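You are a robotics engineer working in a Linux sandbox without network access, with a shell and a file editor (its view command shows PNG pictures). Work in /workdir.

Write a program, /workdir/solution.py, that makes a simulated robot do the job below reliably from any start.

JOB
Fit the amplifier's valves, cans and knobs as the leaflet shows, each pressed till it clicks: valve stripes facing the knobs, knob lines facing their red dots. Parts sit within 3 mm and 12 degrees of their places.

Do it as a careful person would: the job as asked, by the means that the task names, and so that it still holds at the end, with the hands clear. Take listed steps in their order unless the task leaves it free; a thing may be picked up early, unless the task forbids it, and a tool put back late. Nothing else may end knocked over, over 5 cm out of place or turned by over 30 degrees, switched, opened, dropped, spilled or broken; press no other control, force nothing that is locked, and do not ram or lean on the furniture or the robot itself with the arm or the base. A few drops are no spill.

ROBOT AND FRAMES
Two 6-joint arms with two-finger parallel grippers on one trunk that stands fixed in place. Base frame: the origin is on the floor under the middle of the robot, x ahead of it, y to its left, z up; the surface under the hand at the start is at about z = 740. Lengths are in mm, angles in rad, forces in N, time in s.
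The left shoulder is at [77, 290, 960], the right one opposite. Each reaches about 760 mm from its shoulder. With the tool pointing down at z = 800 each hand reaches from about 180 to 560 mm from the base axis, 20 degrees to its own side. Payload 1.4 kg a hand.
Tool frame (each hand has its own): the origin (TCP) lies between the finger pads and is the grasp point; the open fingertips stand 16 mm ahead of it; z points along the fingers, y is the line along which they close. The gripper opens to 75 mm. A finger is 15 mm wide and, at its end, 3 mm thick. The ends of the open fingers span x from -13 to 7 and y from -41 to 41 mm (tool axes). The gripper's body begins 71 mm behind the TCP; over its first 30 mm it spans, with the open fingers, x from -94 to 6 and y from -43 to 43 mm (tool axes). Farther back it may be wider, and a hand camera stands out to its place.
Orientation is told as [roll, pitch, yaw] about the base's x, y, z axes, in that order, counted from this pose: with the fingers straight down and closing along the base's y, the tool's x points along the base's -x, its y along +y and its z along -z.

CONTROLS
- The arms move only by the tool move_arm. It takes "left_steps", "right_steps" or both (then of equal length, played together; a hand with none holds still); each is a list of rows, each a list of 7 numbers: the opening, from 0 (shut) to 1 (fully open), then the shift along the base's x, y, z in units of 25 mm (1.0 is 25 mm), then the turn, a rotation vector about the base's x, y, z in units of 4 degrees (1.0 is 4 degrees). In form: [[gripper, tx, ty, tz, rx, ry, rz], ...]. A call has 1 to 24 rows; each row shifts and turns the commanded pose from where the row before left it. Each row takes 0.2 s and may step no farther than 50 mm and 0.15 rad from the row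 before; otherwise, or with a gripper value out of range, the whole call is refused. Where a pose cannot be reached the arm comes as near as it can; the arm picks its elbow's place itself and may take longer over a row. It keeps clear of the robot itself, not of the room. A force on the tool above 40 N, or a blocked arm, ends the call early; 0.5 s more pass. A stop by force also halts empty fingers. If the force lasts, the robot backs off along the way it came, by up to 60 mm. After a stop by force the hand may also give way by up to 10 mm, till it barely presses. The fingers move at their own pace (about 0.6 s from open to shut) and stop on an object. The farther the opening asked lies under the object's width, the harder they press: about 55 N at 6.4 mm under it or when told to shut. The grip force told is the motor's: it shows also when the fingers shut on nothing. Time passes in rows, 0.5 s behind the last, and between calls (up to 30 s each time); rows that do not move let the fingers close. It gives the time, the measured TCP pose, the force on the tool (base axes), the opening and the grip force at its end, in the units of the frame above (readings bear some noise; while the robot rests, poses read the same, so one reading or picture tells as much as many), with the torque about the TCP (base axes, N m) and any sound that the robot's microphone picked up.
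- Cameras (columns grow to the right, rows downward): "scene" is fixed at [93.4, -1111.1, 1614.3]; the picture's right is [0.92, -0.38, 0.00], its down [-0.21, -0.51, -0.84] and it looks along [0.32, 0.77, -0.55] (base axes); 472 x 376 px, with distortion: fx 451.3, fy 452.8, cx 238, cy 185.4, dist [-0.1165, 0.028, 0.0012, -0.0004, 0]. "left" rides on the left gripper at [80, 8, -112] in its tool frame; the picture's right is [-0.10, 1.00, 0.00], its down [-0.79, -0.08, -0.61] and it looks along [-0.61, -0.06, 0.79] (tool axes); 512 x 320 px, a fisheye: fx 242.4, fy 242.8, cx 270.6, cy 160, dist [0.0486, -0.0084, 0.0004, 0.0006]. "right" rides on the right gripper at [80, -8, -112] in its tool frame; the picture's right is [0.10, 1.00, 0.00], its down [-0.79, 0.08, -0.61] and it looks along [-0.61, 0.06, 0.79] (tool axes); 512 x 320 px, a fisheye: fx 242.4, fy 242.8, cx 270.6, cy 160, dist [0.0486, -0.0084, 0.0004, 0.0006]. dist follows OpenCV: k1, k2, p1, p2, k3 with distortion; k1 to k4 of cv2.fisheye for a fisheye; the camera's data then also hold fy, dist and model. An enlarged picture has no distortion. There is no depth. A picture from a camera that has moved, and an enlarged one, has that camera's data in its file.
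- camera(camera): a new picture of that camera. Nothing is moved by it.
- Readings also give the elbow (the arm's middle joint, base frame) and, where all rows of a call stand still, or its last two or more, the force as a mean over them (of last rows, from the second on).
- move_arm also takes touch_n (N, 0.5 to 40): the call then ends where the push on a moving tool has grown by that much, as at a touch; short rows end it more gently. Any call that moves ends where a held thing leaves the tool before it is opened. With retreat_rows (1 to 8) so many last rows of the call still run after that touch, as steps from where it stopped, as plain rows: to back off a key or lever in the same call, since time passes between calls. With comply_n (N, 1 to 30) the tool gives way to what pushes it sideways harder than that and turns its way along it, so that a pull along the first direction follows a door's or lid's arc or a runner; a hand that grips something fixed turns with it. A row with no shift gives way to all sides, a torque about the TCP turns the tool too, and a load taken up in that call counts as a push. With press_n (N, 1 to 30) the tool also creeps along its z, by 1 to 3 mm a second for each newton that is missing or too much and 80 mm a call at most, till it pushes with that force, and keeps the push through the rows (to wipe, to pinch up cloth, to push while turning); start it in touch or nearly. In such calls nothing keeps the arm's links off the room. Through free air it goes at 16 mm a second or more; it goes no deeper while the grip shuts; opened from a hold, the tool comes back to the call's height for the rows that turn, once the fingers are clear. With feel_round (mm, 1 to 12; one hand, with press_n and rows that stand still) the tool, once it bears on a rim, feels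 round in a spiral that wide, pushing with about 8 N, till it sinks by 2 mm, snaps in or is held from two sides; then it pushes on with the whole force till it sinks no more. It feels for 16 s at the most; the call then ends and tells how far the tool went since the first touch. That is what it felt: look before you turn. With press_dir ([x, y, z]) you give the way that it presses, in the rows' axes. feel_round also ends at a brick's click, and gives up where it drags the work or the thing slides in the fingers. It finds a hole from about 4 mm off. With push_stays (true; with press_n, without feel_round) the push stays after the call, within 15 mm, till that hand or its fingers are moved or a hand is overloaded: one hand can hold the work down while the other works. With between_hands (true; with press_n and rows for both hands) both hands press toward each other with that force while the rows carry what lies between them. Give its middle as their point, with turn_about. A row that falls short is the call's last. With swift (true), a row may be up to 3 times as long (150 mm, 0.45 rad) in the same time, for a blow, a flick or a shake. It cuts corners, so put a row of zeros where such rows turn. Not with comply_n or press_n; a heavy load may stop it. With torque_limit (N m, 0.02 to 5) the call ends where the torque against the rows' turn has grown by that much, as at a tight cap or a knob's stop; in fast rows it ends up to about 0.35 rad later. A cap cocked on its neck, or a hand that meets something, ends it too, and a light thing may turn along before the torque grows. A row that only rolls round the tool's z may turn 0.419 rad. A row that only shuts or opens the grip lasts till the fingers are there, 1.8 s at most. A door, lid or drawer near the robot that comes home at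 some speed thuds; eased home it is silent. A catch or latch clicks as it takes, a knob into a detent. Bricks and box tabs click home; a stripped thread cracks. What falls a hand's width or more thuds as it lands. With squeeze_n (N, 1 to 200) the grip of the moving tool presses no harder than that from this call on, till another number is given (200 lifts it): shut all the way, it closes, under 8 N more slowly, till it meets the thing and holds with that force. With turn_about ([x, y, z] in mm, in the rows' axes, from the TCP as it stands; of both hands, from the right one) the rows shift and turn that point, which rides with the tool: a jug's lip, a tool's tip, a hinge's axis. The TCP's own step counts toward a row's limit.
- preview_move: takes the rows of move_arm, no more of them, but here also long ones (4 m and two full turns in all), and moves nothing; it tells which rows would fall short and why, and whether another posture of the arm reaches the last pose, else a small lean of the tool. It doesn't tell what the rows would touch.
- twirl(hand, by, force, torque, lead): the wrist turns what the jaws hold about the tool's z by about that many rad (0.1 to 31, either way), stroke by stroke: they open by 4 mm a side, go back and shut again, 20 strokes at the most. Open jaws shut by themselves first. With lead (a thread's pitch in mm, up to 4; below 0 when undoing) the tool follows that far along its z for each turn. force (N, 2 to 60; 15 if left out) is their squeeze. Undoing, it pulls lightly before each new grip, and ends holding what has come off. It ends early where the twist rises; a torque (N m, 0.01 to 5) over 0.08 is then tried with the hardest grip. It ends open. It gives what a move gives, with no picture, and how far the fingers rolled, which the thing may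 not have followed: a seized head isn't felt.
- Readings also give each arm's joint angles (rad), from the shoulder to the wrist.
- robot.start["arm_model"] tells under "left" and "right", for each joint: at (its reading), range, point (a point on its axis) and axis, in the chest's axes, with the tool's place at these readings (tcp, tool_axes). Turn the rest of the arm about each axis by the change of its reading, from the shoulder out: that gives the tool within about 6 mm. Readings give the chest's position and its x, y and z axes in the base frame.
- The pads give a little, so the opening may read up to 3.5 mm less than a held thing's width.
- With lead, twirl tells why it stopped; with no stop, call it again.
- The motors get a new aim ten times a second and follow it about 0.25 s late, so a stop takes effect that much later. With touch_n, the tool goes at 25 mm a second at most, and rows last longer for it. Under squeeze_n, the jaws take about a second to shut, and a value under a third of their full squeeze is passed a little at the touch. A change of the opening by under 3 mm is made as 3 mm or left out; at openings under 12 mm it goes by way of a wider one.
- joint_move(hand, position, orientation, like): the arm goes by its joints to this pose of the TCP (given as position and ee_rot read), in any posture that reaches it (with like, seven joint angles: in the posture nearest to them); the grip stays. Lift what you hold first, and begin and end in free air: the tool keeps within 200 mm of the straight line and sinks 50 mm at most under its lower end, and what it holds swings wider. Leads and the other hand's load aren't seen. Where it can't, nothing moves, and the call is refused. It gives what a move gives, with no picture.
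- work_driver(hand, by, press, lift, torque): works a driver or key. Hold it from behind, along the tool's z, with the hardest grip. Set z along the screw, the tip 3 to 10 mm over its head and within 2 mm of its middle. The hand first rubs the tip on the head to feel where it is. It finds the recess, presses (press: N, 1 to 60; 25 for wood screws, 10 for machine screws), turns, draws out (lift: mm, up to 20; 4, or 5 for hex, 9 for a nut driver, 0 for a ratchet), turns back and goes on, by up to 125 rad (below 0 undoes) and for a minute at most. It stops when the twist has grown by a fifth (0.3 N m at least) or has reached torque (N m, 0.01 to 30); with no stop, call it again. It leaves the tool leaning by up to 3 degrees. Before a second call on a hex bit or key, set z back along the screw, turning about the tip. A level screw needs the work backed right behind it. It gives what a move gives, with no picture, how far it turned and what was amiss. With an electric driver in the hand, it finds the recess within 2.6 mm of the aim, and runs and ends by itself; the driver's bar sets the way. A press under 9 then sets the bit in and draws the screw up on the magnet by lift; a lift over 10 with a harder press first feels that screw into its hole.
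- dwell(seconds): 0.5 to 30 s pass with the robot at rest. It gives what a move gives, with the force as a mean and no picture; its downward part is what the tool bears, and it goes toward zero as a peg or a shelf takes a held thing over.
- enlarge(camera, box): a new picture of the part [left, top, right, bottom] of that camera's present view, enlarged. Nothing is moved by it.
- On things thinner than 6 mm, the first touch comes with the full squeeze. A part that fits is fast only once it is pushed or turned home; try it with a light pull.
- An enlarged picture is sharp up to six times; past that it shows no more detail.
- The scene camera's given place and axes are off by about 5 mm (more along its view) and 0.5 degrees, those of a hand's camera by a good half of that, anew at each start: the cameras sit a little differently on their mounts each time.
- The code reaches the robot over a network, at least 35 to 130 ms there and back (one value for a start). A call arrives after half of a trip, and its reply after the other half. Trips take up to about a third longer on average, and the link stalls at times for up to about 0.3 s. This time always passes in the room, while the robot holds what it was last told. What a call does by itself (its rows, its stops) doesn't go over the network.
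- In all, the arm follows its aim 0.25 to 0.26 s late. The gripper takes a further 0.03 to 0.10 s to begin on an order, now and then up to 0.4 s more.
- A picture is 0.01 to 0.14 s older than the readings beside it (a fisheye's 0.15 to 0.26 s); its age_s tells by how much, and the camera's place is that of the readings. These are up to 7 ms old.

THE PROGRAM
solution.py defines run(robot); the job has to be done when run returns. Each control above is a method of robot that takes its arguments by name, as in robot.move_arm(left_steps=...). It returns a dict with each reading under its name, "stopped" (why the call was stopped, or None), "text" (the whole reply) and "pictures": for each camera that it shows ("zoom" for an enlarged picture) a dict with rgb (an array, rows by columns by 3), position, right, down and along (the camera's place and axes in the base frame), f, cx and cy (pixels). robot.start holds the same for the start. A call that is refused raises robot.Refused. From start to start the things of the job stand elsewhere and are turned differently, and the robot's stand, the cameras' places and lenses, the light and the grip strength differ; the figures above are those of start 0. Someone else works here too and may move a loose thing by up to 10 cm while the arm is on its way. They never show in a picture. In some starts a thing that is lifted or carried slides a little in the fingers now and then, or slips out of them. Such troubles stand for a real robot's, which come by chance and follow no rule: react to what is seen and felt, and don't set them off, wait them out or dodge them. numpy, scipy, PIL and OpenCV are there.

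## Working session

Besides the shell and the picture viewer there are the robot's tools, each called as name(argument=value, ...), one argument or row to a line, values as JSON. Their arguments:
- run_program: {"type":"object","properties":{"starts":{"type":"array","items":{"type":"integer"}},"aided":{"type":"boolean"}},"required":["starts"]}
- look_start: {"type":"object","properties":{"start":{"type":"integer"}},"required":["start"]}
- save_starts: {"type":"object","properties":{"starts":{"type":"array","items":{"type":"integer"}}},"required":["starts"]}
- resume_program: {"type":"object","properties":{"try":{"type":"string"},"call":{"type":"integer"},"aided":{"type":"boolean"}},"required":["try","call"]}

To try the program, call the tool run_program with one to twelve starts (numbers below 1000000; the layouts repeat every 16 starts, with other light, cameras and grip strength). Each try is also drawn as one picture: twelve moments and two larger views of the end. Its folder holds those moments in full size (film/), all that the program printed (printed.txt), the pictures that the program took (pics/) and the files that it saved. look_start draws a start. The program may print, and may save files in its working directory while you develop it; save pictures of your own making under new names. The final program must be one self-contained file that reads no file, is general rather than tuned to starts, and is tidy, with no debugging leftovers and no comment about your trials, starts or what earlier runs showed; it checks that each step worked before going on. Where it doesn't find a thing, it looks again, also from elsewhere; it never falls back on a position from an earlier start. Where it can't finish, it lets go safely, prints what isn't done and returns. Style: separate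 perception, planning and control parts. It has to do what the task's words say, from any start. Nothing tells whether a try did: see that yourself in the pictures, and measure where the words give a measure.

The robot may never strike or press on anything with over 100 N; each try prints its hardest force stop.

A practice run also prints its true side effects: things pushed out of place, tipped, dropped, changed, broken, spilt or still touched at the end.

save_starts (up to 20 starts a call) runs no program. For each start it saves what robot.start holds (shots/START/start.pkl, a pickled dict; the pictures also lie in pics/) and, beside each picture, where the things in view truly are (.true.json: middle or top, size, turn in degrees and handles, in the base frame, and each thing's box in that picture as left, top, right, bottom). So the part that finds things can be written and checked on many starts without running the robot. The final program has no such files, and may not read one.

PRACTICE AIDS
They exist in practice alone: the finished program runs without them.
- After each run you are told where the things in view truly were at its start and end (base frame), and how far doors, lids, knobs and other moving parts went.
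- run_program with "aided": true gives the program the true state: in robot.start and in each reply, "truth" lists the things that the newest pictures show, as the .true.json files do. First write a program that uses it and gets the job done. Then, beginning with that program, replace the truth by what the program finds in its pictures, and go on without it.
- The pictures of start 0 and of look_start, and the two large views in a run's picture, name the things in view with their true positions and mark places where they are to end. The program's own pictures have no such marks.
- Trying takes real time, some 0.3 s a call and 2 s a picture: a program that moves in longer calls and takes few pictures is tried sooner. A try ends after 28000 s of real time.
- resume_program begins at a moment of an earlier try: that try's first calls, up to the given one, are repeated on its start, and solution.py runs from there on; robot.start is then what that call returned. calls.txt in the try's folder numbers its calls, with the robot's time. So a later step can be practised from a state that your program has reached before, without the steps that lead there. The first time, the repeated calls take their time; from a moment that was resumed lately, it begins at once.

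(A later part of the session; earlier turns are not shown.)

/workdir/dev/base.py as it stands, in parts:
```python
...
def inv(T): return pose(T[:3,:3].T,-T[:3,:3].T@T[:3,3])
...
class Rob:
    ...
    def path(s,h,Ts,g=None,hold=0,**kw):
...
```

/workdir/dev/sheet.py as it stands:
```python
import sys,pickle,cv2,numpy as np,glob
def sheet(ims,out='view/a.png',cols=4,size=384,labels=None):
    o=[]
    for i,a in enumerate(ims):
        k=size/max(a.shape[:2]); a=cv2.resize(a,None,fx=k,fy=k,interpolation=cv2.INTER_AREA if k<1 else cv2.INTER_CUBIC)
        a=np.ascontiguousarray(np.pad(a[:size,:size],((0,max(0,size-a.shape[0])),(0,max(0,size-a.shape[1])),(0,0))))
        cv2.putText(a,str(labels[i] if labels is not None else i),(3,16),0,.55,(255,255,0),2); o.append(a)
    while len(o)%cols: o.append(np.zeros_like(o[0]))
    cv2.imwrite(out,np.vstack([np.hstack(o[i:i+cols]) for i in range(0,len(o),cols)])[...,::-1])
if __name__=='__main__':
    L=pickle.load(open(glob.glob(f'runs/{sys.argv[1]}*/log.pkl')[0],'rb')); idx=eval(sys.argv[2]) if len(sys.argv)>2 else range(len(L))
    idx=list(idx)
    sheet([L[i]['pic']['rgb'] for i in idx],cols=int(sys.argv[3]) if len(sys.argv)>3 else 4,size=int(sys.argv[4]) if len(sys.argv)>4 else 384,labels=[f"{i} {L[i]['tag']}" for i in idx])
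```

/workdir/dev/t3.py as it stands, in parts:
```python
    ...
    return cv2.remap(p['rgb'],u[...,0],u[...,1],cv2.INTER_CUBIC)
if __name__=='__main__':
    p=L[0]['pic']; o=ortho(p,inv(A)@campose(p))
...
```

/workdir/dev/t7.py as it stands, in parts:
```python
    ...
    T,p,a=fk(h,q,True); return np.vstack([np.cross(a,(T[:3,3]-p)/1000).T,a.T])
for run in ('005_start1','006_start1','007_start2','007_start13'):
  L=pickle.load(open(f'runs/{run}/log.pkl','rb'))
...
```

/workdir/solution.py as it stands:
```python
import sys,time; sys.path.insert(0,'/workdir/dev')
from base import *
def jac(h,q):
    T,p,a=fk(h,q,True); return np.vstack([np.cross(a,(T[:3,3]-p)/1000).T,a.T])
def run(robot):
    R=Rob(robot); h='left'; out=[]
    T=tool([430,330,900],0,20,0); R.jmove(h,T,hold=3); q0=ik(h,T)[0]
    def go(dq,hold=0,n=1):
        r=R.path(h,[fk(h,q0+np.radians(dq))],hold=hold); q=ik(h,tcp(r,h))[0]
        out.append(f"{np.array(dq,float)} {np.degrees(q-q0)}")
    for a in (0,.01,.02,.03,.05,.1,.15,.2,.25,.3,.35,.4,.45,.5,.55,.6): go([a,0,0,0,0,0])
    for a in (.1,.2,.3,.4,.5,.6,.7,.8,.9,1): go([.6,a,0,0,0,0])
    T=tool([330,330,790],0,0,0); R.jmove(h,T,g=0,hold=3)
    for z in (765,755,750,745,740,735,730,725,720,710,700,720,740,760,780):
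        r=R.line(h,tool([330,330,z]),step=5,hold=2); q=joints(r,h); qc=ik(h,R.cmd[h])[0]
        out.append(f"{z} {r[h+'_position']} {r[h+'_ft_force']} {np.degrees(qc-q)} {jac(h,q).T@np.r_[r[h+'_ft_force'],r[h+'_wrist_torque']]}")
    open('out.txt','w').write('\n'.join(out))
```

```bash
cd /workdir; cat $(ls -d runs/* | tail -1)/out.txt
```

```text
[0. 0. 0. 0. 0. 0.] [-0.05 -0.57  0.01  0.2   0.24 -0.03]
[0.01 0.   0.   0.   0.   0.  ] [-0.04 -0.57  0.03  0.18  0.21 -0.13]
[0.02 0.   0.   0.   0.   0.  ] [-0.03 -0.42 -0.17  0.4   0.22 -0.13]
[0.03 0.   0.   0.   0.   0.  ] [-0.03 -0.42 -0.17  0.4   0.22 -0.13]
[0.05 0.   0.   0.   0.   0.  ] [-0.03 -0.43 -0.13  0.37  0.22 -0.13]
[0.1 0.  0.  0.  0.  0. ] [-0.01 -0.43 -0.12  0.37  0.23 -0.12]
[0.15 0.   0.   0.   0.   0.  ] [ 0.17 -0.36 -0.06  0.29  0.29  0.05]
[0.2 0.  0.  0.  0.  0. ] [ 0.17 -0.36 -0.06  0.29  0.29  0.05]
[0.25 0.   0.   0.   0.   0.  ] [ 0.17 -0.36 -0.06  0.29  0.29  0.05]
[0.3 0.  0.  0.  0.  0. ] [ 0.31 -0.4   0.06  0.21  0.29  0.19]
[0.35 0.   0.   0.   0.   0.  ] [ 0.34 -0.32 -0.16  0.28  0.25 -0.06]
[0.4 0.  0.  0.  0.  0. ] [ 0.34 -0.32 -0.16  0.28  0.25 -0.06]
[0.45 0.   0.   0.   0.   0.  ] [ 0.37 -0.34 -0.12  0.28  0.26 -0.03]
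[0.5 0.  0.  0.  0.  0. ] [ 0.37 -0.33 -0.11  0.25  0.26 -0.03]
[0.55 0.   0.   0.   0.   0.  ] [ 0.54 -0.34 -0.05  0.2   0.28  0.03]
[0.6 0.  0.  0.  0.  0. ] [ 0.55 -0.35  0.07 -0.03  0.28  0.04]
[0.6 0.1 0.  0.  0.  0. ] [ 0.47 -0.2  -0.01  0.08  0.2  -0.04]
[0.6 0.2 0.  0.  0.  0. ] [ 0.46 -0.24  0.11 -0.11  0.19 -0.04]
[0.6 0.3 0.  0.  0.  0. ] [ 0.5  -0.12  0.18 -0.3   0.21 -0.01]
[0.6 0.4 0.  0.  0.  0. ] [ 0.5  -0.12  0.18 -0.3   0.21 -0.01]
[0.6 0.5 0.  0.  0.  0. ] [ 0.5  -0.12  0.19 -0.32  0.21 -0.01]
[0.6 0.6 0.  0.  0.  0. ] [ 0.37  0.39  0.17 -0.04 -0.03 -0.05]
[0.6 0.7 0.  0.  0.  0. ] [ 0.38  0.41  0.14 -0.03 -0.02 -0.03]
[0.6 0.8 0.  0.  0.  0. ] [ 0.37  0.47  0.16 -0.04 -0.08 -0.04]
[0.6 0.9 0.  0.  0.  0. ] [ 0.32  0.75  0.21 -0.15 -0.04  0.01]
[0.6 1.  0.  0.  0.  0. ] [ 0.38  0.73  0.19 -0.1  -0.06 -0.04]
765 [332.4, 329.0, 768.0] [0.6, -0.8, 0.6] [-0.07  0.4   0.55 -0.63  0.27  0.04] [ 0.26 -0.23 -0.28 -0.08 -0.16  0.02]
755 [332.3, 329.3, 757.7] [-0.3, 0.4, 1.2] [-0.07  0.19  0.52 -0.61  0.27  0.04] [-0.11 -0.24 -0.02  0.13  0.07 -0.03]
750 [332.7, 328.9, 754.5] [0.3, -0.7, 4.6] [-0.07  0.62  0.67 -1.08  0.27  0.04] [ 0.18 -1.23 -0.67  0.13 -0.07  0.05]
745 [332.7, 329.7, 754.2] [-1.5, -0.9, 6.9] [ 0.04  1.4   0.79 -1.88  0.27  0.04] [ 0.18 -1.49 -0.21  0.61 -0.1   0.06]
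740 [332.8, 329.5, 753.7] [-2.0, -1.0, 9.8] [ 0.04  2.21  0.9  -2.84  0.27  0.04] [ 0.2  -2.13 -0.33  0.86 -0.1   0.06]
735 [332.8, 329.7, 753.2] [-3.0, -0.9, 14.3] [ 0.04  2.96  1.09 -4.02  0.27  0.16] [ 0.14 -3.1  -0.47  1.26 -0.02  0.06]
730 [332.8, 329.7, 752.7] [-2.1, -0.2, 18.9] [ 0.04  3.67  1.32 -5.02  0.27  0.16] [-0.02 -4.42 -1.36  1.3   0.06  0.02]
725 [332.7, 329.5, 752.0] [-2.3, -0.4, 22.2] [ 0.04  4.34  1.65 -6.3   0.27  0.04] [ 0.04 -5.25 -1.67  1.48  0.03  0.02]
720 [332.7, 329.5, 751.5] [-3.2, -1.3, 25.9] [ 0.04  5.07  1.77 -7.39  0.27  0.04] [ 0.27 -5.95 -1.62  1.93 -0.11  0.05]
710 [332.6, 329.7, 749.9] [-0.3, -0.7, 32.8] [  0.04   6.06   2.65 -10.22   0.22   0.04] [ 0.18 -8.29 -3.54  1.69 -0.07  0.04]
700 [329.3, 330.6, 754.8] [-0.1, -0.1, 3.5] [-0.02 -0.01  0.04 -0.01 -0.05 -0.02] [ 0.03 -0.79 -0.28  0.28  0.07 -0.  ]
720 [329.6, 331.2, 750.8] [2.3, 0.9, 31.3] [ 0.04  4.5   2.29 -8.47 -0.3   0.21] [-0.16 -8.34 -4.46  1.06  0.24 -0.05]
740 [330.7, 330.8, 752.9] [3.8, 1.6, 16.9] [-0.07  1.4   1.7  -4.21 -0.3   0.21] [-0.29 -5.03 -3.58 -0.07  0.28 -0.1 ]
760 [330.4, 330.2, 754.8] [1.7, 2.3, 2.5] [-0.13 -1.09  0.06  0.89 -0.3   0.04] [-0.55 -0.99 -1.09 -0.31  0.33 -0.12]
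780 [330.3, 330.3, 770.2] [0.3, -0.6, -1.4] [-0.07 -1.39 -0.8   2.46 -0.18 -0.13] [ 0.18  0.29  0.06 -0.13 -0.05  0.02]
```

```bash
cd /workdir; mkdir -p src
cat > src/a_geometry.py <<'E'
# ======================================================================================
# Geometry and kinematics (mm, rad, base frame; a pose is a 4 x 4 matrix)
# ======================================================================================

HANDS = ("left", "right")
SIDE = {"left": 1.0, "right": -1.0}
OTHER = {"left": "right", "right": "left"}
UP = np.array([0.0, 0.0, 1.0])
TOOL_DOWN = np.diag([-1.0, 1.0, -1.0])
FULL_OPENING = 75.0
JOINT_LOW = np.array([-2.583, -1.536, 0.035, -1.536, 0.035, -2.059])
JOINT_HIGH = np.array([3.019, 2.059, 3.054, 1.536, 3.107, 2.059])
JOINT_STIFFNESS = np.array([80.0, 80.0, 80.0, 10.0, 10.0, 10.0])  # N m / rad
DEG = np.pi / 180


def turn(axis, angle):
    """Rotation matrices about the coordinate axis 0, 1 or 2."""
    angle = np.asarray(angle, float)
    i, j = (axis + 1) % 3, (axis + 2) % 3
    R = np.zeros(angle.shape + (3, 3))
    R[..., axis, axis] = 1
    R[..., i, i] = R[..., j, j] = np.cos(angle)
    R[..., j, i] = np.sin(angle)
    R[..., i, j] = -R[..., j, i]
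    return R


def rotation(vector):
    return cv2.Rodrigues(np.asarray(vector, float))[0]


def rotation_vector(R):
    return Rotation.from_matrix(R).as_rotvec()


def pose(R=np.eye(3), p=(0.0, 0.0, 0.0)):
    R, p = np.asarray(R, float), np.asarray(p, float)
    T = np.zeros(np.broadcast_shapes(R.shape[:-2], p.shape[:-1]) + (4, 4))
    T[..., :3, :3], T[..., :3, 3], T[..., 3, 3] = R, p, 1
    return T


def inverse(T):
    R = np.swapaxes(T[..., :3, :3], -1, -2)
    return pose(R, -(R @ T[..., :3, 3:])[..., 0])


def apply(T, points):
    """Points moved by a pose, or by each of several poses."""
    points = np.asarray(points, float)
    if points.ndim == 1:
        return T[..., :3, :3] @ points + T[..., :3, 3]
    return points @ np.swapaxes(T[..., :3, :3], -1, -2) + T[..., None, :3, 3]


def shifted(T, by):
    return pose(T[..., :3, :3], T[..., :3, 3] + by)


def nudged(T, x):
    """T shifted by x[:3] and turned by x[3:] along its own axes."""
    return T @ pose(rotation(x[3:6]), x[:3])


def difference(A, B):
    """The nudge that takes A to B."""
    D = inverse(A) @ B
    return np.concatenate([D[..., :3, 3], rotation_vector(D[..., :3, :3])], -1)


def distance(A, B):
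    """Shift and turn between two poses."""
    d = difference(A, B)
    return np.linalg.norm(d[..., :3], axis=-1), np.linalg.norm(d[..., 3:], axis=-1)


def straight(A, B, step, step_turn=0.1):
    """Evenly spaced poses after A up to B."""
    far, angle = distance(A, B)
    count = max(1, int(np.ceil(max(far / step, angle / step_turn))))
    d = difference(A, B)
    return np.array([nudged(A, d * k / count) for k in range(1, count + 1)])


def unit(v):
    return v / np.maximum(np.linalg.norm(v, axis=-1, keepdims=True), 1e-9)


def wrapped(angle):
    return (angle + np.pi) % (2 * np.pi) - np.pi


def along_axis(axis, origin, toward=(1.0, 0.01, 0.02)):
    """A pose with its z along axis and its x as near to `toward` as can be."""
    z = unit(np.asarray(axis, float))
    y = unit(np.cross(z, toward))
    return pose(np.stack([np.cross(y, z), y, z], -1), origin)


def arm_chain(hand, q):
    """Tool pose, joint origins and joint axes at the joint angles q (..., 6)."""
    s = SIDE[hand]
    q = np.asarray(q, float)
    turret = turn(2, -s * q[..., 0])
    upper = turret @ turn(1, q[..., 1])
    fore = upper @ turn(1, q[..., 2] - np.pi / 2)
    wrist = fore @ turn(1, q[..., 3])
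    neck = wrist @ turn(2, s * (q[..., 4] - np.pi / 2))
    flange = neck @ turn(0, -s * q[..., 5])
    points = [np.broadcast_to([60.0, 300 * s, 960.0], q.shape[:-1] + (3,))]
    for R, link in ((turret, (20, 0, 0)), (upper, (0, 0, 264)), (fore, (245, 0, 60)),
                    (wrist, (74, 0, 0)), (neck, (0, 0, 0))):
        points.append(points[-1] + R @ np.array(link, float))
    pitch = turret[..., 1]
    axes = [-s * turret[..., 2], pitch, pitch, pitch, s * wrist[..., 2], -s * neck[..., 0]]
    tool = pose(flange @ turn(1, np.pi / 2), points[-1] + flange @ np.array([166.3, 0, -44]))
    return tool, np.stack(points, -2), np.stack(axes, -2)


def forward(hand, q):
    return arm_chain(hand, q)[0]


def jacobian(hand, q):
    """The tool's shift (m) and turn for each joint, 6 x 6."""
    tool, points, axes = arm_chain(hand, q)
    return np.vstack([np.cross(axes, (tool[:3, 3] - points) / 1000).T, axes.T])


def backward(hand, T):
    """Joint angles for tool poses, and how far they keep from the arm's limits."""
    s = SIDE[hand]
    R = T[..., :3, :3]
    wrist = T[..., :3, 3] - R @ np.array([44, 0, 166.3]) - np.array([60, 300 * s, 960])
    heading = np.arctan2(wrist[..., 1], wrist[..., 0])
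    R = turn(2, -heading) @ R
    pitch = wrapped(np.arctan2(-R[..., 2, 2], R[..., 0, 2]) - np.pi / 2) + np.pi / 2
    swing = np.arcsin(np.clip(R[..., 1, 2], -1, 1))
    top = np.sin(pitch)[..., None] * R[..., 0, :] + np.cos(pitch)[..., None] * R[..., 2, :]
    roll = np.arctan2(top[..., 1], -top[..., 0])
    out = np.hypot(wrist[..., 0], wrist[..., 1]) - 20 - 74 * np.cos(pitch)
    high = wrist[..., 2] + 74 * np.sin(pitch)
    reach, upper, fore = np.hypot(out, high), 264.0, np.hypot(245, 60)
    lead = np.arccos(np.clip((upper**2 + reach**2 - fore**2) / (2 * upper * reach), -1, 1))
    bend = np.arccos(np.clip((reach**2 - upper**2 - fore**2) / (2 * upper * fore), -1, 1))
    shoulder = np.arctan2(out, high) - lead
    elbow = bend + np.arctan2(60, 245)
    q = np.stack([-s * heading, shoulder, elbow, pitch - shoulder - elbow + np.pi / 2,
                  np.pi / 2 + s * swing, -s * roll], -1)
    margin = np.minimum(np.minimum(q - JOINT_LOW, JOINT_HIGH - q).min(-1), (bend - 0.2) / 2)
    return q, margin


def weight_torques(hand, q):
    """Rough torque of the hand's own weight on the three wrist joints."""
    tool, points, axes = arm_chain(hand, q)
    lever = (apply(tool, (30, 0, -120))[..., None, :] - points) / 1000
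    return np.sum(np.cross(lever, -10 * UP) * axes, -1) * [0, 0, 0, 1, 1, 1]


def camera_mount(hand):
    """The nominal pose of a hand's camera in its tool frame."""
    along = unit(np.array([-80, -8 * SIDE[hand], 103.5]))
    right = unit(np.cross(along, UP))
    return pose(np.stack([right, np.cross(along, right), along], 1), (79.8, 7.5 * SIDE[hand], -111.6))


E
cat > src/0_head.py <<'E'
"""Fits the valves, screening cans and knobs of a valve amplifier with two arms."""

import base64
import itertools
import zlib
from dataclasses import dataclass, field

import cv2
import numpy as np
from scipy import ndimage
from scipy.optimize import least_squares
from scipy.spatial.transform import Rotation


E
cat > src/c_amplifier.py <<'E'
# ======================================================================================
# Perception: pictures, the amplifier's plate, and calibration of the arms on it
# ======================================================================================

class View:
    """A pinhole picture and the camera's pose."""

    def __init__(self, picture, camera):
        self.rgb = picture["rgb"]
        self.f = picture["f"]
        self.centre = np.array([picture["cx"], picture["cy"]], float)
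        self.camera = camera
        self.size = np.array(self.rgb.shape[1::-1])

    def project(self, points, camera=None):
        camera = self.camera if camera is None else camera
        v = (np.asarray(points, float) - camera[:3, 3]) @ camera[:3, :3]
        return v[..., :2] / np.maximum(v[..., 2:], 1e-3) * self.f + self.centre

    def inside(self, pixels, border=1):
        return np.all((pixels >= border) & (pixels <= self.size - 1 - border), -1)

    def rays(self, pixels):
        v = (np.asarray(pixels, float) - self.centre) / self.f
        return unit(np.concatenate([v, np.ones_like(v[..., :1])], -1) @ self.camera[:3, :3].T)

    def at_height(self, pixels, z):
        rays = self.rays(pixels)
        return self.camera[:3, 3] + rays * (z - self.camera[2, 3]) / rays[..., 2:]


def sample(image, pixels, mode=cv2.INTER_LINEAR):
    """The image's values at an array of pixel positions."""
    flat = np.clip(pixels, -1e4, 1e4).reshape(-1, 2).astype(np.float32)
    spare = -len(flat) % 256
    grid = np.pad(flat, ((0, spare), (0, 0))).reshape(-1, 256, 2)
    values = cv2.remap(image, grid, None, mode, borderMode=cv2.BORDER_REPLICATE)
    return values.reshape((-1,) + image.shape[2:])[:len(flat)].reshape(pixels.shape[:-1] + image.shape[2:])


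def plane_grid(xs, ys, z=0.0):
    x, y = np.meshgrid(xs, ys)
    return np.stack([x, y, np.full(x.shape, float(z))], -1)


def parabola_peak(before, at, after):
    return (before - after) / np.minimum(2 * (before - 2 * at + after), -1e-9)


def plate_dots():
    """Centres and radii of the sockets' pin holes and the dials' dots, in the amplifier's frame."""
    dots = [(x + 8.78 * np.cos(a), y + 8.78 * np.sin(a), 0, 1.4)
            for x, y in SOCKETS for a in np.radians(np.arange(22.5, 360, 45))]
    dots += [(x - r * np.sin(k * 30 * DEG), y + r * np.cos(k * 30 * DEG), 0, 0.7 if k else 1.7)
             for x, y, r in DIALS for k in range(-4, 5)]
    return np.array(dots)[:, :3], np.array(dots)[:, 3]


DOTS, DOT_RADII = plate_dots()


def match_dots(view, camera, window):
    """Indices and pixels of the dots seen within `window` mm of where the camera expects them."""
    scale = 5
    green = view.rgb[..., 1].astype(np.float32)
    found, pixels = [], []
    for i, (dot, radius) in enumerate(zip(DOTS, DOT_RADII)):
        half = int((radius + 1.3) * scale)
        span = np.arange(-half - int(window * scale), half + int(window * scale) + 1) / scale
        grid = view.project(dot + plane_grid(span, span), camera)
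        if not view.inside(grid[::len(span) - 1, ::len(span) - 1]).all():
            continue
        patch = sample(green, grid, cv2.INTER_CUBIC)
        ring = np.hypot(*np.mgrid[-half:half + 1, -half:half + 1]) > radius * scale
        template = cv2.GaussianBlur(ring.astype(np.float32), (0, 0), 0.4 * scale)
        score = cv2.matchTemplate(patch, template, cv2.TM_CCOEFF_NORMED)
        _, best, _, (u, v) = cv2.minMaxLoc(score)
        core = patch[v:v + 2 * half + 1, u:u + 2 * half + 1]
        if best < 0.75 or min(u, v) == 0 or max(u, v) == len(score) - 1 \
                or core[half, half] > 0.9 * np.median(core[ring]) - 3:
            continue
        peak = np.array([u + parabola_peak(*score[v, u - 1:u + 2]),
                         v + parabola_peak(*score[v - 1:v + 2, u])])
        found.append(i)
        pixels.append(view.project(dot + np.append((peak - (len(score) - 1) / 2) / scale, 0), camera))
    return np.array(found, int), np.array(pixels).reshape(-1, 2)


def fit_camera(view, points, pixels, start, prior, spread, noise):
    """The camera pose that puts the points on the pixels, its information matrix and the misses."""
    def misses(x):
        return (view.project(points, nudged(start, x)) - pixels) / noise

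    x, steps = np.zeros(6), np.repeat([1e-3, 1e-5], 3)
    for softness in (20, 10, 5, 3, 2, 2, 2):
        e = misses(x)
        J = np.stack([(misses(x + d) - e).ravel() / d.sum() for d in np.diag(steps)], 1)
        w = np.repeat(1 / (1 + np.sum(e**2, 1) / softness**2), 2)
        information = J.T @ (J * w[:, None])
        pull = difference(prior, nudged(start, x)) / spread**2
        x -= np.linalg.solve(information + np.diag(spread**-2), J.T @ (w * e.ravel()) + pull)
    return nudged(start, x), information, np.linalg.norm(misses(x), axis=1) * noise


@dataclass
class PlateFix:
    """Where a camera is in the amplifier's frame, by the dots that it sees."""
    camera: np.ndarray
    information: np.ndarray
    dots: np.ndarray


def track_plate(view, guess, spread):
    """Refines a camera pose (amplifier's frame) that is within about 2 mm on the plate."""
    camera = guess
    for window in (2.6, 1.8, 1.0):
        found, pixels = match_dots(view, camera, window)
        if len(found) < 5:
            return None
        camera, information, miss = fit_camera(view, DOTS[found], pixels, camera, guess, spread, 0.15)
    good = found[miss < 0.5]
    return PlateFix(camera, information, good) if len(good) >= max(5, 0.6 * len(found)) else None


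def plate_anchors(view):
    """Places at the plate's height that look like empty sockets (kind 0) or red dots (kind 1)."""
    grid = plane_grid(np.arange(180, 800, 0.8), np.arange(-400, 400, 0.8), PLATE_Z)
    pixels = view.project(grid)
    flat = np.log(sample(view.rgb, pixels).astype(np.float32) + 8)
    seen = view.inside(pixels, 4)
    radius = np.hypot(*np.mgrid[-21:22, -21:22]) * 0.8
    socket = np.select([radius < 4.3, radius < 7.4, radius < 10.2, radius < 13.6, radius < 16],
                       [0.0, 1.0, 0.65, 1.0, 0.4], 0.8).astype(np.float32)
    like_socket = cv2.matchTemplate(np.pad(np.exp(flat[..., 1]), 21, "edge"),
                                    cv2.GaussianBlur(socket, (0, 0), 1), cv2.TM_CCOEFF_NORMED)
    red = flat[..., 0] - flat[..., 1]
    like_dot = cv2.GaussianBlur(red, (0, 0), 1) - ndimage.grey_opening(cv2.GaussianBlur(red, (0, 0), 1), 9)
    like_dot *= cv2.GaussianBlur(flat[..., 1], (0, 0), 5) > np.percentile(flat[..., 1][seen], 50)
    anchors = []
    for kind, (score, least) in enumerate(((like_socket, 0.45), (like_dot, 0.15))):
        peaks = seen & (score > least) & (score == ndimage.maximum_filter(score, 15))
        order = np.argsort(-score[peaks])[:12]
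        anchors += [(kind, complex(x, y)) for x, y, _ in grid[peaks][order]]
    return anchors


def search_plate(view, spread):
    """Finds the plate anywhere in a view whose pose is only roughly known."""
    model = [(0, complex(x, y)) for x, y in SOCKETS] + [(1, complex(x, y + r)) for x, y, r in DIALS]
    anchors = plate_anchors(view)
    guesses = {}
    for (ka, a), (kb, b) in itertools.combinations(anchors, 2):
        for (km, m), (kn, n) in itertools.permutations(model, 2):
            factor = (b - a) / (n - m)
            if (ka, kb) != (km, kn) or not 0.82 < abs(factor) < 1.2:
                continue
            pairs = [(p, c) for kp, p in model for kc, c in anchors
                     if kp == kc and abs(a + (p - m) * factor - c) < 3 + 0.07 * min(abs(p - m), abs(p - n))]
            guesses[frozenset(pairs)] = (len(pairs) - 3 * abs(np.log(abs(factor))), pairs, a - m * factor, factor)
    for _, pairs, origin, factor in sorted(guesses.values(), key=lambda g: -g[0])[:6]:
        prior = inverse(pose(turn(2, np.angle(factor)), (origin.real, origin.imag, PLATE_Z))) @ view.camera
        points = np.array([(p.real, p.imag, 0) for p, _ in pairs])
        pixels = view.project([(c.real, c.imag, PLATE_Z) for _, c in pairs])
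        camera = fit_camera(view, points, pixels, prior, prior, spread, 1.0)[0]
        fix = track_plate(view, camera, spread)
        if fix and len(fix.dots) >= 12:
            return fix
    return None


class Calibration:
    """How each arm and camera differs from its readings, learnt from views of the plate.

    An arm's terms: joint offsets, base shift and turn, camera shift and turn, the wrist's sag
    per unit of torque, and the share of a joint's lag that is play.
    """
    EXPECTED = np.concatenate([np.zeros(18), [0, 0, 0, 0.3 * DEG, 0.3 * DEG, 0.3 * DEG], np.zeros(6)])
    SPREAD = np.concatenate([np.array([1, 1, 1, 2.5, 2.5, 2.5]) * DEG, [8, 8, 3], np.array([0.5, 0.8, 0.3]) * DEG,
                             [2.5, 2.5, 3.5], [0.3 * DEG] * 3, np.array([1e-3] * 3 + [0.2] * 3) * DEG,
                             [0.4, 0.05, 0.05, 0.15, 0.15, 0.15]])
    SCATTER = np.array([0.35, 0.35, 0.3, 0.07 * DEG, 0.07 * DEG, 0.07 * DEG])

    def __init__(self):
        self.terms = {hand: self.EXPECTED.copy() for hand in HANDS}
        self.sightings = {hand: [] for hand in HANDS}
        self.places = []

    @property
    def amplifier(self):
        return self.amplifier_pose(self.places[-1])

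    @staticmethod
    def amplifier_pose(place):
        return pose(turn(2, place[..., 2]), place * [1, 1, 0] + PLATE_Z * UP)

    def base(self, hand, terms):
        shoulder = np.array([60, 300 * SIDE[hand], 960])
        R = rotation(terms[9:12])
        return pose(R, shoulder - R @ shoulder + terms[6:9])

    def joint_error(self, hand, q, lag=0.0, terms=None):
        terms = self.terms[hand] if terms is None else terms
        return terms[:6] + terms[18:24] * weight_torques(hand, q) + terms[24:] * np.clip(lag, -DEG / 2, DEG / 2)

    def tool(self, hand, q, lag=0.0, terms=None):
        """The tool's true pose at the joint readings q."""
        terms = self.terms[hand] if terms is None else terms
        return self.base(hand, terms) @ forward(hand, q + self.joint_error(hand, q, lag, terms))

    def mount(self, hand, terms=None):
        return nudged(camera_mount(hand), (self.terms[hand] if terms is None else terms)[12:18])

    def joints(self, hand, T):
        """The joint readings that put the tool truly at T, and their margin to the limits."""
        true, margin = backward(hand, inverse(self.base(hand, self.terms[hand])) @ T)
        q = true - self.joint_error(hand, true)
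        return q, np.minimum(np.minimum(q - JOINT_LOW, JOINT_HIGH - q).min(-1), margin + 0.02)

    def spread(self, hand):
        """How far a camera may be from where this calibration expects it."""
        if len(self.sightings[hand]) < 3:
            return np.array([15, 15, 15, 4 * DEG, 4 * DEG, 4 * DEG])
        return self.SCATTER * (6 if len(self.sightings[hand]) < 6 else 2)

    def new_place(self, T):
        self.places.append(np.array([T[0, 3], T[1, 3], np.arctan2(T[1, 0], T[0, 0])]))

    def add(self, hand, q, lag, fix):
        covariance = np.linalg.inv(fix.information + 1e-6 * np.eye(6)) + np.diag(self.SCATTER**2)
        weight = np.linalg.cholesky(np.linalg.inv(covariance)).T
        self.sightings[hand].append((q, lag, fix.camera, weight, len(self.places) - 1))

    def solve(self):
        data = {hand: [np.array(column) for column in zip(*self.sightings[hand][:8] + self.sightings[hand][8:][-50:])]
                for hand in HANDS}
        count = len(self.EXPECTED)

        def unpack(x):
            terms = self.EXPECTED + x[:2 * count].reshape(2, count) * self.SPREAD
            return dict(zip(HANDS, terms)), x[2 * count:].reshape(-1, 3) * [1, 1, 0.01]

        def misses(x):
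            terms, places = unpack(x)
            out = [x[:2 * count]]
            for hand in HANDS:
                if data[hand]:
                    q, lag, seen, weight, place = data[hand]
                    expected = self.tool(hand, q, lag, terms[hand]) @ self.mount(hand, terms[hand])
                    e = (weight @ difference(self.amplifier_pose(places[place]) @ seen, expected)[..., None])[..., 0]
                    out.append((e / (1 + np.sum(e**2, 1, keepdims=True) / 30) ** 0.25).ravel())
            return np.concatenate(out)

        start = np.concatenate([(self.terms[hand] - self.EXPECTED) / self.SPREAD for hand in HANDS]
                               + [place / [1, 1, 0.01] for place in self.places])
        self.terms, places = unpack(least_squares(misses, start, max_nfev=12, ftol=1e-4).x)
        self.places = list(places)


E
cat > src/b_things.py <<'E'
TABLE_Z = 740.0
PLATE_Z = 797.0
SOCKETS = ((0, 62), (-108, -4), (108, -4), (-40, -6), (40, -6))
DIALS = ((0, -68, 21), (-82, -70, 16.5), (82, -70, 16.5))
E
cat > dev/lib.py <<'E'
"""loads src/*.py into one namespace"""
import glob as _g, pickle, sys, time, os, json
for _f in sorted(_g.glob('/workdir/src/*.py')):
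    exec(compile(open(_f).read(),_f,'exec'),globals())
np.set_printoptions(precision=2,suppress=True,linewidth=170)
sys.path.insert(0,'/workdir/dev')
from sheet import sheet
def campose(p):
    R=np.array([p['right'],p['down'],p['along']]).T; u,_,v=np.linalg.svd(R); return pose(u@v,p['position'])
def rtcp(r,h): return pose(Rotation.from_euler('xyz',r[h+'_ee_rot']).as_matrix()@TOOL_DOWN,r[h+'_position'])
def old_q(e):
    h=e['hand']; q=backward(h,campose(e['pic'])@inverse(camera_mount(h)))[0]; return q,backward(h,e['cmd'])[0]-q
def old_cal(L,verbose=False):
    cal=Calibration()
    for e in L:
        if e['tag']!='amp': continue
        h=e['hand']; q,lag=old_q(e); v=View(e['pic'],cal.tool(h,q,lag)@cal.mount(h)); t=time.time(); fix=None; how='t'
        if len(cal.sightings[h])>=3: fix=track_plate(v,inverse(cal.amplifier)@v.camera,cal.spread(h))
        if fix is None: fix=search_plate(v,cal.spread(h)); how='s'
        if fix is None: print('no fix'); continue
        if not cal.places: cal.new_place(v.camera@inverse(fix.camera))
        d=distance(cal.amplifier@fix.camera,v.camera); cal.add(h,q,lag,fix); t1=time.time(); cal.solve()
        if verbose: print(f"{h[0]}{how} {len(fix.dots)} {d[0]:.1f}mm {d[1]/DEG:.2f}d {t1-t:.1f}+{time.time()-t1:.1f}s",end=' | ')
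    return cal
def old_view(cal,e):
    h=e['hand']; q,lag=old_q(e); return View(e['pic'],cal.tool(h,q,lag)@cal.mount(h))
E
cat > dev/t8.py <<'E'
from lib import *
for run in ('005_start1','007_start2','007_start13'):
    L=pickle.load(open(f'runs/{run}/log.pkl','rb')); cal=old_cal(L,run!='005_start1'); print('\n',cal.places[-1]*[1,1,57.3])
    for h in HANDS: t=cal.terms[h]; print(h,t[:6]/DEG,t[6:9],t[9:12]/DEG,t[12:15],t[15:18]/DEG,t[21:24]/DEG,t[24:])
    pickle.dump((cal.terms,cal.places),open(f'dev/cal_{run}.pkl','wb'))
E
python3 dev/t8.py
```

```text
 [528.92   4.73 -87.13]
left [ 0.34  0.59 -0.24 -3.31 -0.77  3.35] [-7.94  4.21  1.33] [ 0.09 -0.79 -0.03] [ 0.81 -1.49  4.26] [0.03 0.14 0.02] [0.23 0.22 0.2 ] [-0.6  -0.02 -0.03 -0.07 -0.12 -0.07]
right [-0.96  0.14  0.57  0.65 -1.94  0.29] [ 7.95 -4.21  1.67] [-0.35 -0.5  -0.09] [ 1.34 -0.62  3.04] [-0.02 -0.1  -0.13] [0.26 0.38 0.13] [-0.68 -0.01 -0.01 -0.04 -0.19 -0.09]
ls 56 10.5mm 1.63d 0.3+0.2s | ls 67 2.9mm 0.49d 0.2+0.1s | ls 64 6.7mm 0.36d 0.2+0.2s | lt 65 1.1mm 0.14d 0.1+0.1s | lt 65 0.6mm 0.13d 0.1+0.1s | lt 59 0.8mm 0.17d 0.1+0.1s | rs 66 1.6mm 2.66d 0.2+0.3s | rs 53 3.2mm 0.48d 0.2+0.3s | rs 65 3.9mm 0.65d 0.2+0.3s | rt 51 1.0mm 0.28d 0.1+0.2s | rt 66 1.0mm 0.21d 0.1+0.2s | rt 49 0.8mm 0.09d 0.1+0.1s | 
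 [443.61   0.48  -2.74]
left [ 0.29  0.42  0.41 -1.35 -0.13 -1.77] [-1.22 -0.04  2.09] [ 0.19 -0.86 -0.03] [ 0.61 -2.19 -3.76] [-0.16  0.13  0.1 ] [0.3  0.29 0.42] [-0.36  0.05 -0.01 -0.01 -0.07 -0.14]
right [ 0.08  0.89 -0.01  0.07  1.28  2.22] [1.22 0.04 1.9 ] [-0.04 -0.82  0.01] [ 1.75 -2.63  1.42] [0.03 0.16 0.1 ] [0.33 0.26 0.26] [-0.46  0.    0.   -0.02 -0.13 -0.17]
ls 54 19.8mm 4.40d 0.2+0.2s | ls 66 4.1mm 0.82d 0.2+0.2s | ls 52 2.4mm 0.39d 0.2+0.1s | ls 65 2.7mm 0.32d 0.2+0.1s | lt 63 0.9mm 0.10d 0.1+0.1s | lt 67 1.4mm 0.30d 0.1+0.1s | rs 67 4.6mm 4.62d 0.2+0.4s | rs 64 2.1mm 0.39d 0.2+0.2s | rs 64 2.1mm 0.06d 0.2+0.2s | rt 55 0.6mm 0.17d 0.1+0.2s | rt 67 1.0mm 0.32d 0.1+0.2s | rt 59 0.7mm 0.05d 0.1+0.1s | 
 [419.26   0.86 -15.58]
left [ 0.64  0.87  0.09  2.17  1.14 -2.89] [-2.28 -1.56 -0.28] [ 0.09 -1.05 -0.06] [-2.87 -1.22  1.18] [-0.09 -0.35 -0.11] [0.25 0.29 0.22] [-0.46 -0.01  0.   -0.02  0.12 -0.03]
right [ 0.26  0.31  0.64  3.54  1.36 -0.27] [2.28 1.56 1.23] [-0.25 -0.53  0.02] [0.76 1.74 2.94] [0.02 0.18 0.1 ] [0.32 0.35 0.24] [-0.57 -0.01  0.01  0.03 -0.15  0.03]
```

```bash
cd /workdir; cat > src/b_things.py <<'E'
# ======================================================================================
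# The things of the job
# ======================================================================================

TABLE_Z = 740.0
BOARD_Z = 758.0
PLATE_Z = 797.0
SOCKETS = ((0, 62), (-108, -4), (108, -4), (-40, -6), (40, -6))
DIALS = ((0, -68, 21), (-82, -70, 16.5), (82, -70, 16.5))


@dataclass(eq=False)
class Kind:
    """A turned part. Its z is its axis, with z = 0 at the face that sits on the plate."""
    name: str
    pieces: tuple       # (label, profile as rows of radius and height) of each convex piece
    rims: tuple         # (radius, height, +1 if seen from above or -1 if from below)


def valve(name, base_label, base_height, bulb):
    base = np.array([(15, 0), (15, base_height)], float)
    return Kind(name, ((base_label, base), (1, np.array(bulb, float))), ())


RECTIFIER = valve("rectifier valve", 2, 20, [(13, 20), (19.5, 55), (13, 75), (8, 82), (0, 84)])
POWER = valve("power valve", 3, 20, [(14, 20), (14, 74), (10, 83), (0, 86)])
DRIVER = valve("driver valve", 4, 18, [(14, 18), (14, 48), (10, 57), (0, 60)])
CAN = Kind("screening can", ((5, np.array([(22, 0), (22, 66), (19, 69)], float)),), ())
VOLUME = Kind("volume knob", ((6, np.array([(17, 0), (17, 17), (16, 18)], float)),), ())
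TONE = Kind("tone knob", ((7, np.array([(12.5, 0), (12.5, 17), (11.5, 18)], float)),), ())
KINDS = (RECTIFIER, POWER, DRIVER, CAN, VOLUME, TONE)


E
cat > dev/meas.py <<'E'
from lib import *
KN={k.name:k for k in KINDS}
ANG=np.linspace(0,2*np.pi,72,endpoint=False)
def lathe(pr): return np.stack([np.outer(pr[:,0],np.cos(ANG)),np.outer(pr[:,0],np.sin(ANG)),np.outer(pr[:,1],np.ones(72))],-1).reshape(-1,3)
def outline(v,T,pr,n=60):
    P=lathe(pr); u=v.project(apply(T,P)); I=cv2.convexHull(u.astype(np.float32),returnPoints=False)[:,0]; I=np.r_[I,I[0]]
    s=np.r_[0,np.cumsum(np.linalg.norm(np.diff(u[I],axis=0),axis=1))]; t=(np.arange(n)+.5)/n*s[-1]
    X=np.stack([np.interp(t,s,P[I,k]) for k in range(3)],1); k=np.searchsorted(s,t)-1; d=unit(u[I[k+1]]-u[I[k]])
    return X,np.stack([d[:,1],-d[:,0]],1)
def edges(v,T,X,N,sig):
    if not hasattr(v,'lg'): v.lg=np.log(v.rgb.astype(np.float32)+12)
    W=apply(T,X); u=v.project(W); sc=v.f/np.linalg.norm(W.mean(0)-v.camera[:3,3]); st=max(sig*sc/4,.6); d=np.arange(-11,12)*st
    key=round(st*.7,1)
    im=cv2.GaussianBlur(v.lg,(0,0),max(.8,key))
    g=u[:,None,None]+N[:,None,None]*d[None,:,None,None]+np.stack([-N[:,1],N[:,0]],1)[:,None,None]*(np.arange(-2,3)*sc*.4)[None,None,:,None]
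    p=sample(im,g).mean(2); e=np.linalg.norm(p[:,2:]-p[:,:-2],axis=-1); d=d[1:-1]
    pk=(e[:,1:-1]>=e[:,:-2])&(e[:,1:-1]>e[:,2:]); dd=d[1:-1]+st*parabola_peak(e[:,:-2],e[:,1:-1],e[:,2:])*pk; e=e[:,1:-1]
    w=pk*e**2/(e**2+.12**2)*np.exp(-.5*(dd/(sig*sc))**2); tot=w.sum(1)
    return (w*dd).sum(1)/(tot+1e-9)/sc,tot/(tot+.1)*v.inside(u,3),sc,w.max(1)
def fit(kind,T,views,sigs=(4,3,2,1.5,1,.7,.5,.4,.3,.3),spread=np.array([20,20,20,.3,.3,1e-3])):
    T0=T
    for sig in sigs:
        H=np.diag(spread**-2.);b=-difference(T0,T)*spread**-2.;score=[]
        for v in views:
            for i,(lab,pr) in enumerate(kind.pieces):
                X,N=outline(v,T,pr); d,w,sc,s=edges(v,T,X,N,sig); u=v.project(apply(T,X))
                if i==1: w=w*(X[:,2]>pr[0,1]+3)
                J=np.stack([((v.project(apply(nudged(T,x),X))-u)*N).sum(1)/sc/1e-3 for x in np.eye(6)*1e-3],1)
                w=w/sig**2; H+=J.T@(J*w[:,None]); b+=J.T@(w*d); score.append(s.mean())
        T=nudged(T,np.linalg.solve(H,b))
    return T,np.mean(score)
def draw(v,kind,T):
    im=v.rgb.copy()
    for lab,pr in kind.pieces:
        for p in v.project(apply(T,outline(v,T,pr)[0])): cv2.circle(im,(int(p[0]*16),int(p[1]*16)),20,(0,255,255),-1,cv2.LINE_AA,4)
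    return im
def unwrap(v,T,z0,z1,R=24,s=8):
    c=apply(inverse(T),v.camera[:3,3]); D=np.hypot(*c[:2]); a=np.arctan2(c[1],c[0])
    z,r=np.meshgrid(np.arange(z0*s,z1*s)/s,-np.arange(-R*s,R*s)/s); ph=a+np.arccos(r/D)
    im=sample(v.rgb,v.project(apply(T,np.stack([r*np.cos(ph)*1,r*np.sin(ph),z],-1).reshape(-1,3))).reshape(z.shape+(2,)),cv2.INTER_CUBIC)
    im=(255*(im/255.)**.7).astype(np.uint8)
    for zz in range(int(np.ceil(z0/10))*10,z1,10):
        for rr in range(-20,21,5): cv2.drawMarker(im,((zz-z0)*s,(R-rr)*s),(255,255,0),cv2.MARKER_CROSS,5)
        cv2.putText(im,str(zz),((zz-z0)*s-8,12),0,.45,(255,255,0))
    return im,np.degrees(np.arctan2(c[2]-(z0+z1)/2,D))
def init_fit(kind,t,views,off):
    c=np.array(t['centre'])+off; zc={'rect':35,'powe':36,'driv':23,'scre':34.5,'volu':9,'tone':9}[kind.name[:4]]; best=(None,-1)
    for hd in ([0] if t['tilt'] in(0,180) else np.radians(np.arange(0,360,15))):
        R=turn(2,hd)@turn(1,t['tilt']*DEG); T,s=fit(kind,pose(R,c-R[:,2]*zc),views,sigs=(3,2,1.5,1,.7))
        if s>best[1]: best=(T,s)
    return fit(kind,best[0],views,sigs=(1,.7,.5,.4,.3,.3))
def load(run,calrun):
    L=pickle.load(open(f'runs/{run}/log.pkl','rb')); cal=Calibration(); cal.terms,cal.places=pickle.load(open(f'dev/cal_{calrun}.pkl','rb'))
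    d=pickle.load(open(f"shots/{run.split('start')[1]}/start.pkl",'rb')); tr={}
    for c in ('scene','left','right'):
        for t in json.load(open(f"shots/{run.split('start')[1]}/pics/000_{c}.true.json"))['things']: tr[t['name'],tuple(t['centre'])]=t
    amp=[t for t in tr.values() if t['name']=='valve amplifier'][0]; off=np.r_[cal.places[-1][:2]-amp['centre'][:2],0]
    G={}
    for e in L:
        if e['tag'] in KN:
            v=old_view(cal,e); t=min([t for t in tr.values() if t['name']==e['tag']],key=lambda t:np.linalg.norm(v.project(np.array(t['centre'])+off)-256))
            G.setdefault((t['name'],tuple(t['centre'])),(t,[]))[1].append(v)
    return cal,L,G,off
if __name__=='__main__':
    ims=[];res={}
    for run,cr in (('006_start1','005_start1'),('007_start2',)*2,('007_start13',)*2):
        cal,L,G,off=load(run,cr)
        for key,(t,views) in G.items():
            k=KN[t['name']]; T,s=init_fit(k,t,views,off); zc={'rect':35,'powe':36,'driv':23,'scre':34.5,'volu':9,'tone':9}[k.name[:4]]
            print(run,key,t['tilt'],t['yaw'],apply(T,(0,0,zc))-off-t['centre'],T[:3,2],round(s,2),[int(unwrap(v,T,0,20,s=1)[1]) for v in views]); res[run,key]=(T,views)
    pickle.dump({k:(T,[(v.rgb,v.f,v.centre,v.camera) for v in vs]) for k,(T,vs) in res.items()},open('dev/fits.pkl','wb'))
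E
python3 dev/meas.py
```

```text
006_start1 ('rectifier valve', (648.0, 225.0, 759.0)) 84 91.0 [ 2.24 -0.97 -0.68] [-0.33 -0.93  0.15] 0.28 [-11, 0, -5]
006_start1 ('power valve', (383.0, 405.0, 755.0)) 90 178.0 [ 2.16  1.22 -0.67] [-0.02  1.   -0.06] 0.21 [-11, 19, -22]
006_start1 ('driver valve', (525.0, 304.0, 781.0)) 0 -75.0 [2.45 0.14 2.45] [-0.   -0.01  1.  ] 0.39 [40, 67, 67]
006_start1 ('screening can', (525.0, 236.0, 792.0)) 0 -90.0 [1.83 0.06 2.66] [-0. -0.  1.] 0.48 [46, 75, 70]
006_start1 ('tone knob', (443.0, 240.0, 767.0)) 0 -120.0 [1.8  0.96 1.92] [-0.05 -0.05  1.  ] 0.45 [59, 56, 80]
006_start1 ('power valve', (632.0, -310.0, 755.0)) 90 -5.0 [-1.31 -0.94  2.93] [0.69 0.73 0.04] 0.27 [-17, 18, -12]
006_start1 ('driver valve', (506.0, -365.0, 755.0)) 92 -87.0 [-4.16 -1.43  4.54] [-0.97 -0.22 -0.05] 0.53 [23, 4, 19]
006_start1 ('screening can', (525.0, -196.0, 792.0)) 0 -90.0 [-1.67 -0.17  3.62] [ 0.01 -0.    1.  ] 0.41 [69, 70, 46]
006_start1 ('volume knob', (455.0, -196.0, 767.0)) 0 -120.0 [-1.77  1.32  0.39] [-0.05 -0.03  1.  ] 0.39 [53, 51, 74]
006_start1 ('tone knob', (455.0, -264.0, 767.0)) 0 -35.0 [-2.64  0.35  1.85] [ 0.01 -0.02  1.  ] 0.43 [74, 40, 70]
007_start2 ('rectifier valve', (660.0, 191.0, 759.0)) 84 124.0 [ 2.27 -3.35 -1.84] [-0.51 -0.85  0.13] 0.19 [-9, 2, -4]
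007_start2 ('power valve', (566.0, 256.0, 794.0)) 0 -121.0 [ 1.93 -1.07  1.66] [0. 0. 1.] 0.32 [58, 38, 78]
007_start2 ('driver valve', (497.0, 270.0, 781.0)) 0 -86.0 [ 0.75 -0.95  2.33] [-0.  0.  1.] 0.36 [64, 40, 53]
007_start2 ('screening can', (503.0, 193.0, 780.0)) 90 -105.0 [ 0.42 -0.91  1.97] [-0.27 -0.96 -0.  ] 0.46 [6, -28, 12]
007_start2 ('driver valve', (503.0, -306.0, 781.0)) 0 -134.0 [-1.58 -1.58  1.02] [0.02 0.01 1.  ] 0.4 [38, 65, 45]
007_start2 ('screening can', (688.0, -238.0, 762.0)) 90 1.0 [-1.11 -1.3   2.57] [ 0.06 -1.   -0.06] 0.37 [-12, 2, 22]
007_start2 ('volume knob', (558.0, -173.0, 749.0)) 180 139.0 [-1.48  0.41  2.89] [-0.01  0.04 -1.  ] 0.6 [-50, -50]
007_start2 ('tone knob', (345.0, -314.0, 749.0)) 180 -178.0 [-1.92 -2.43  2.45] [ 0.02  0.03 -1.  ] 0.58 [-67, -59]
007_start13 ('rectifier valve', (661.0, 197.0, 758.0)) 87 103.0 [ 1.75 -1.07  0.84] [-0.95 -0.31 -0.03] 0.26 [22, 3, 13]
007_start13 ('power valve', (599.0, 402.0, 755.0)) 91 178.0 [ 1.17 -0.36  1.39] [-0.    1.   -0.09] 0.26 [-11, 19, -31]
007_start13 ('driver valve', (487.0, 352.0, 755.0)) 92 -97.0 [1.06 0.55 2.26] [-1.   -0.05 -0.02] 0.48 [37, 9, 1]
007_start13 ('screening can', (685.0, 258.0, 762.0)) 90 -45.0 [-0.07  0.93  2.81] [-0.83 -0.55 -0.13] 0.17 [32, 35, 15]
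007_start13 ('power valve', (678.0, -277.0, 755.0)) 90 -140.0 [-2.07 -1.95  4.21] [-0.67  0.74  0.05] 0.39 [42]
007_start13 ('driver valve', (494.0, -273.0, 781.0)) 0 -133.0 [-2.44 -1.74  3.09] [-0. -0.  1.] 0.41 [71, 72, 52]
007_start13 ('screening can', (413.0, -205.0, 780.0)) 90 -94.0 [-1.31 -0.19  3.04] [ 0.99  0.15 -0.01] 0.52 [-30, 27, -5]
007_start13 ('tone knob', (372.0, -291.0, 752.0)) 90 -83.0 [-0.93 -0.82  0.32] [ 0.99  0.11 -0.06] 0.51 [-13, -37, -32]
```

```bash
cd /workdir; sed -i 's/^PLATE_Z = 797.0/PLATE_Z = 795.0/' src/b_things.py; cat > dev/t9.py <<'E'
from meas import *
F=pickle.load(open('dev/fits.pkl','rb'))
def get(run,name,c,i):
    T,vs=[v for k,v in F.items() if k[0].startswith(run) and k[1][0].startswith(name) and int(k[1][1][0])==c][0]; r,f,ce,cam=vs[i]
    return View(dict(rgb=r,f=f,cx=ce[0],cy=ce[1]),cam),T
rows=[[unwrap(*get('006','rect',648,1),-18,92)[0],unwrap(*get('006','driv',506,1),-18,66)[0]],
      [unwrap(*get('006','pow',632,2),-18,92)[0],unwrap(*get('007_start13','scr',413,2),-8,76)[0]],
      [unwrap(*get('007_start2','rect',660,1),-18,92)[0],unwrap(*get('007_start13','tone',372,0),-8,76)[0]]]
cv2.imwrite('view/a.png',np.vstack([np.hstack(r) for r in rows])[...,::-1])
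E
python3 dev/t9.py
```

```text
(no output)
```

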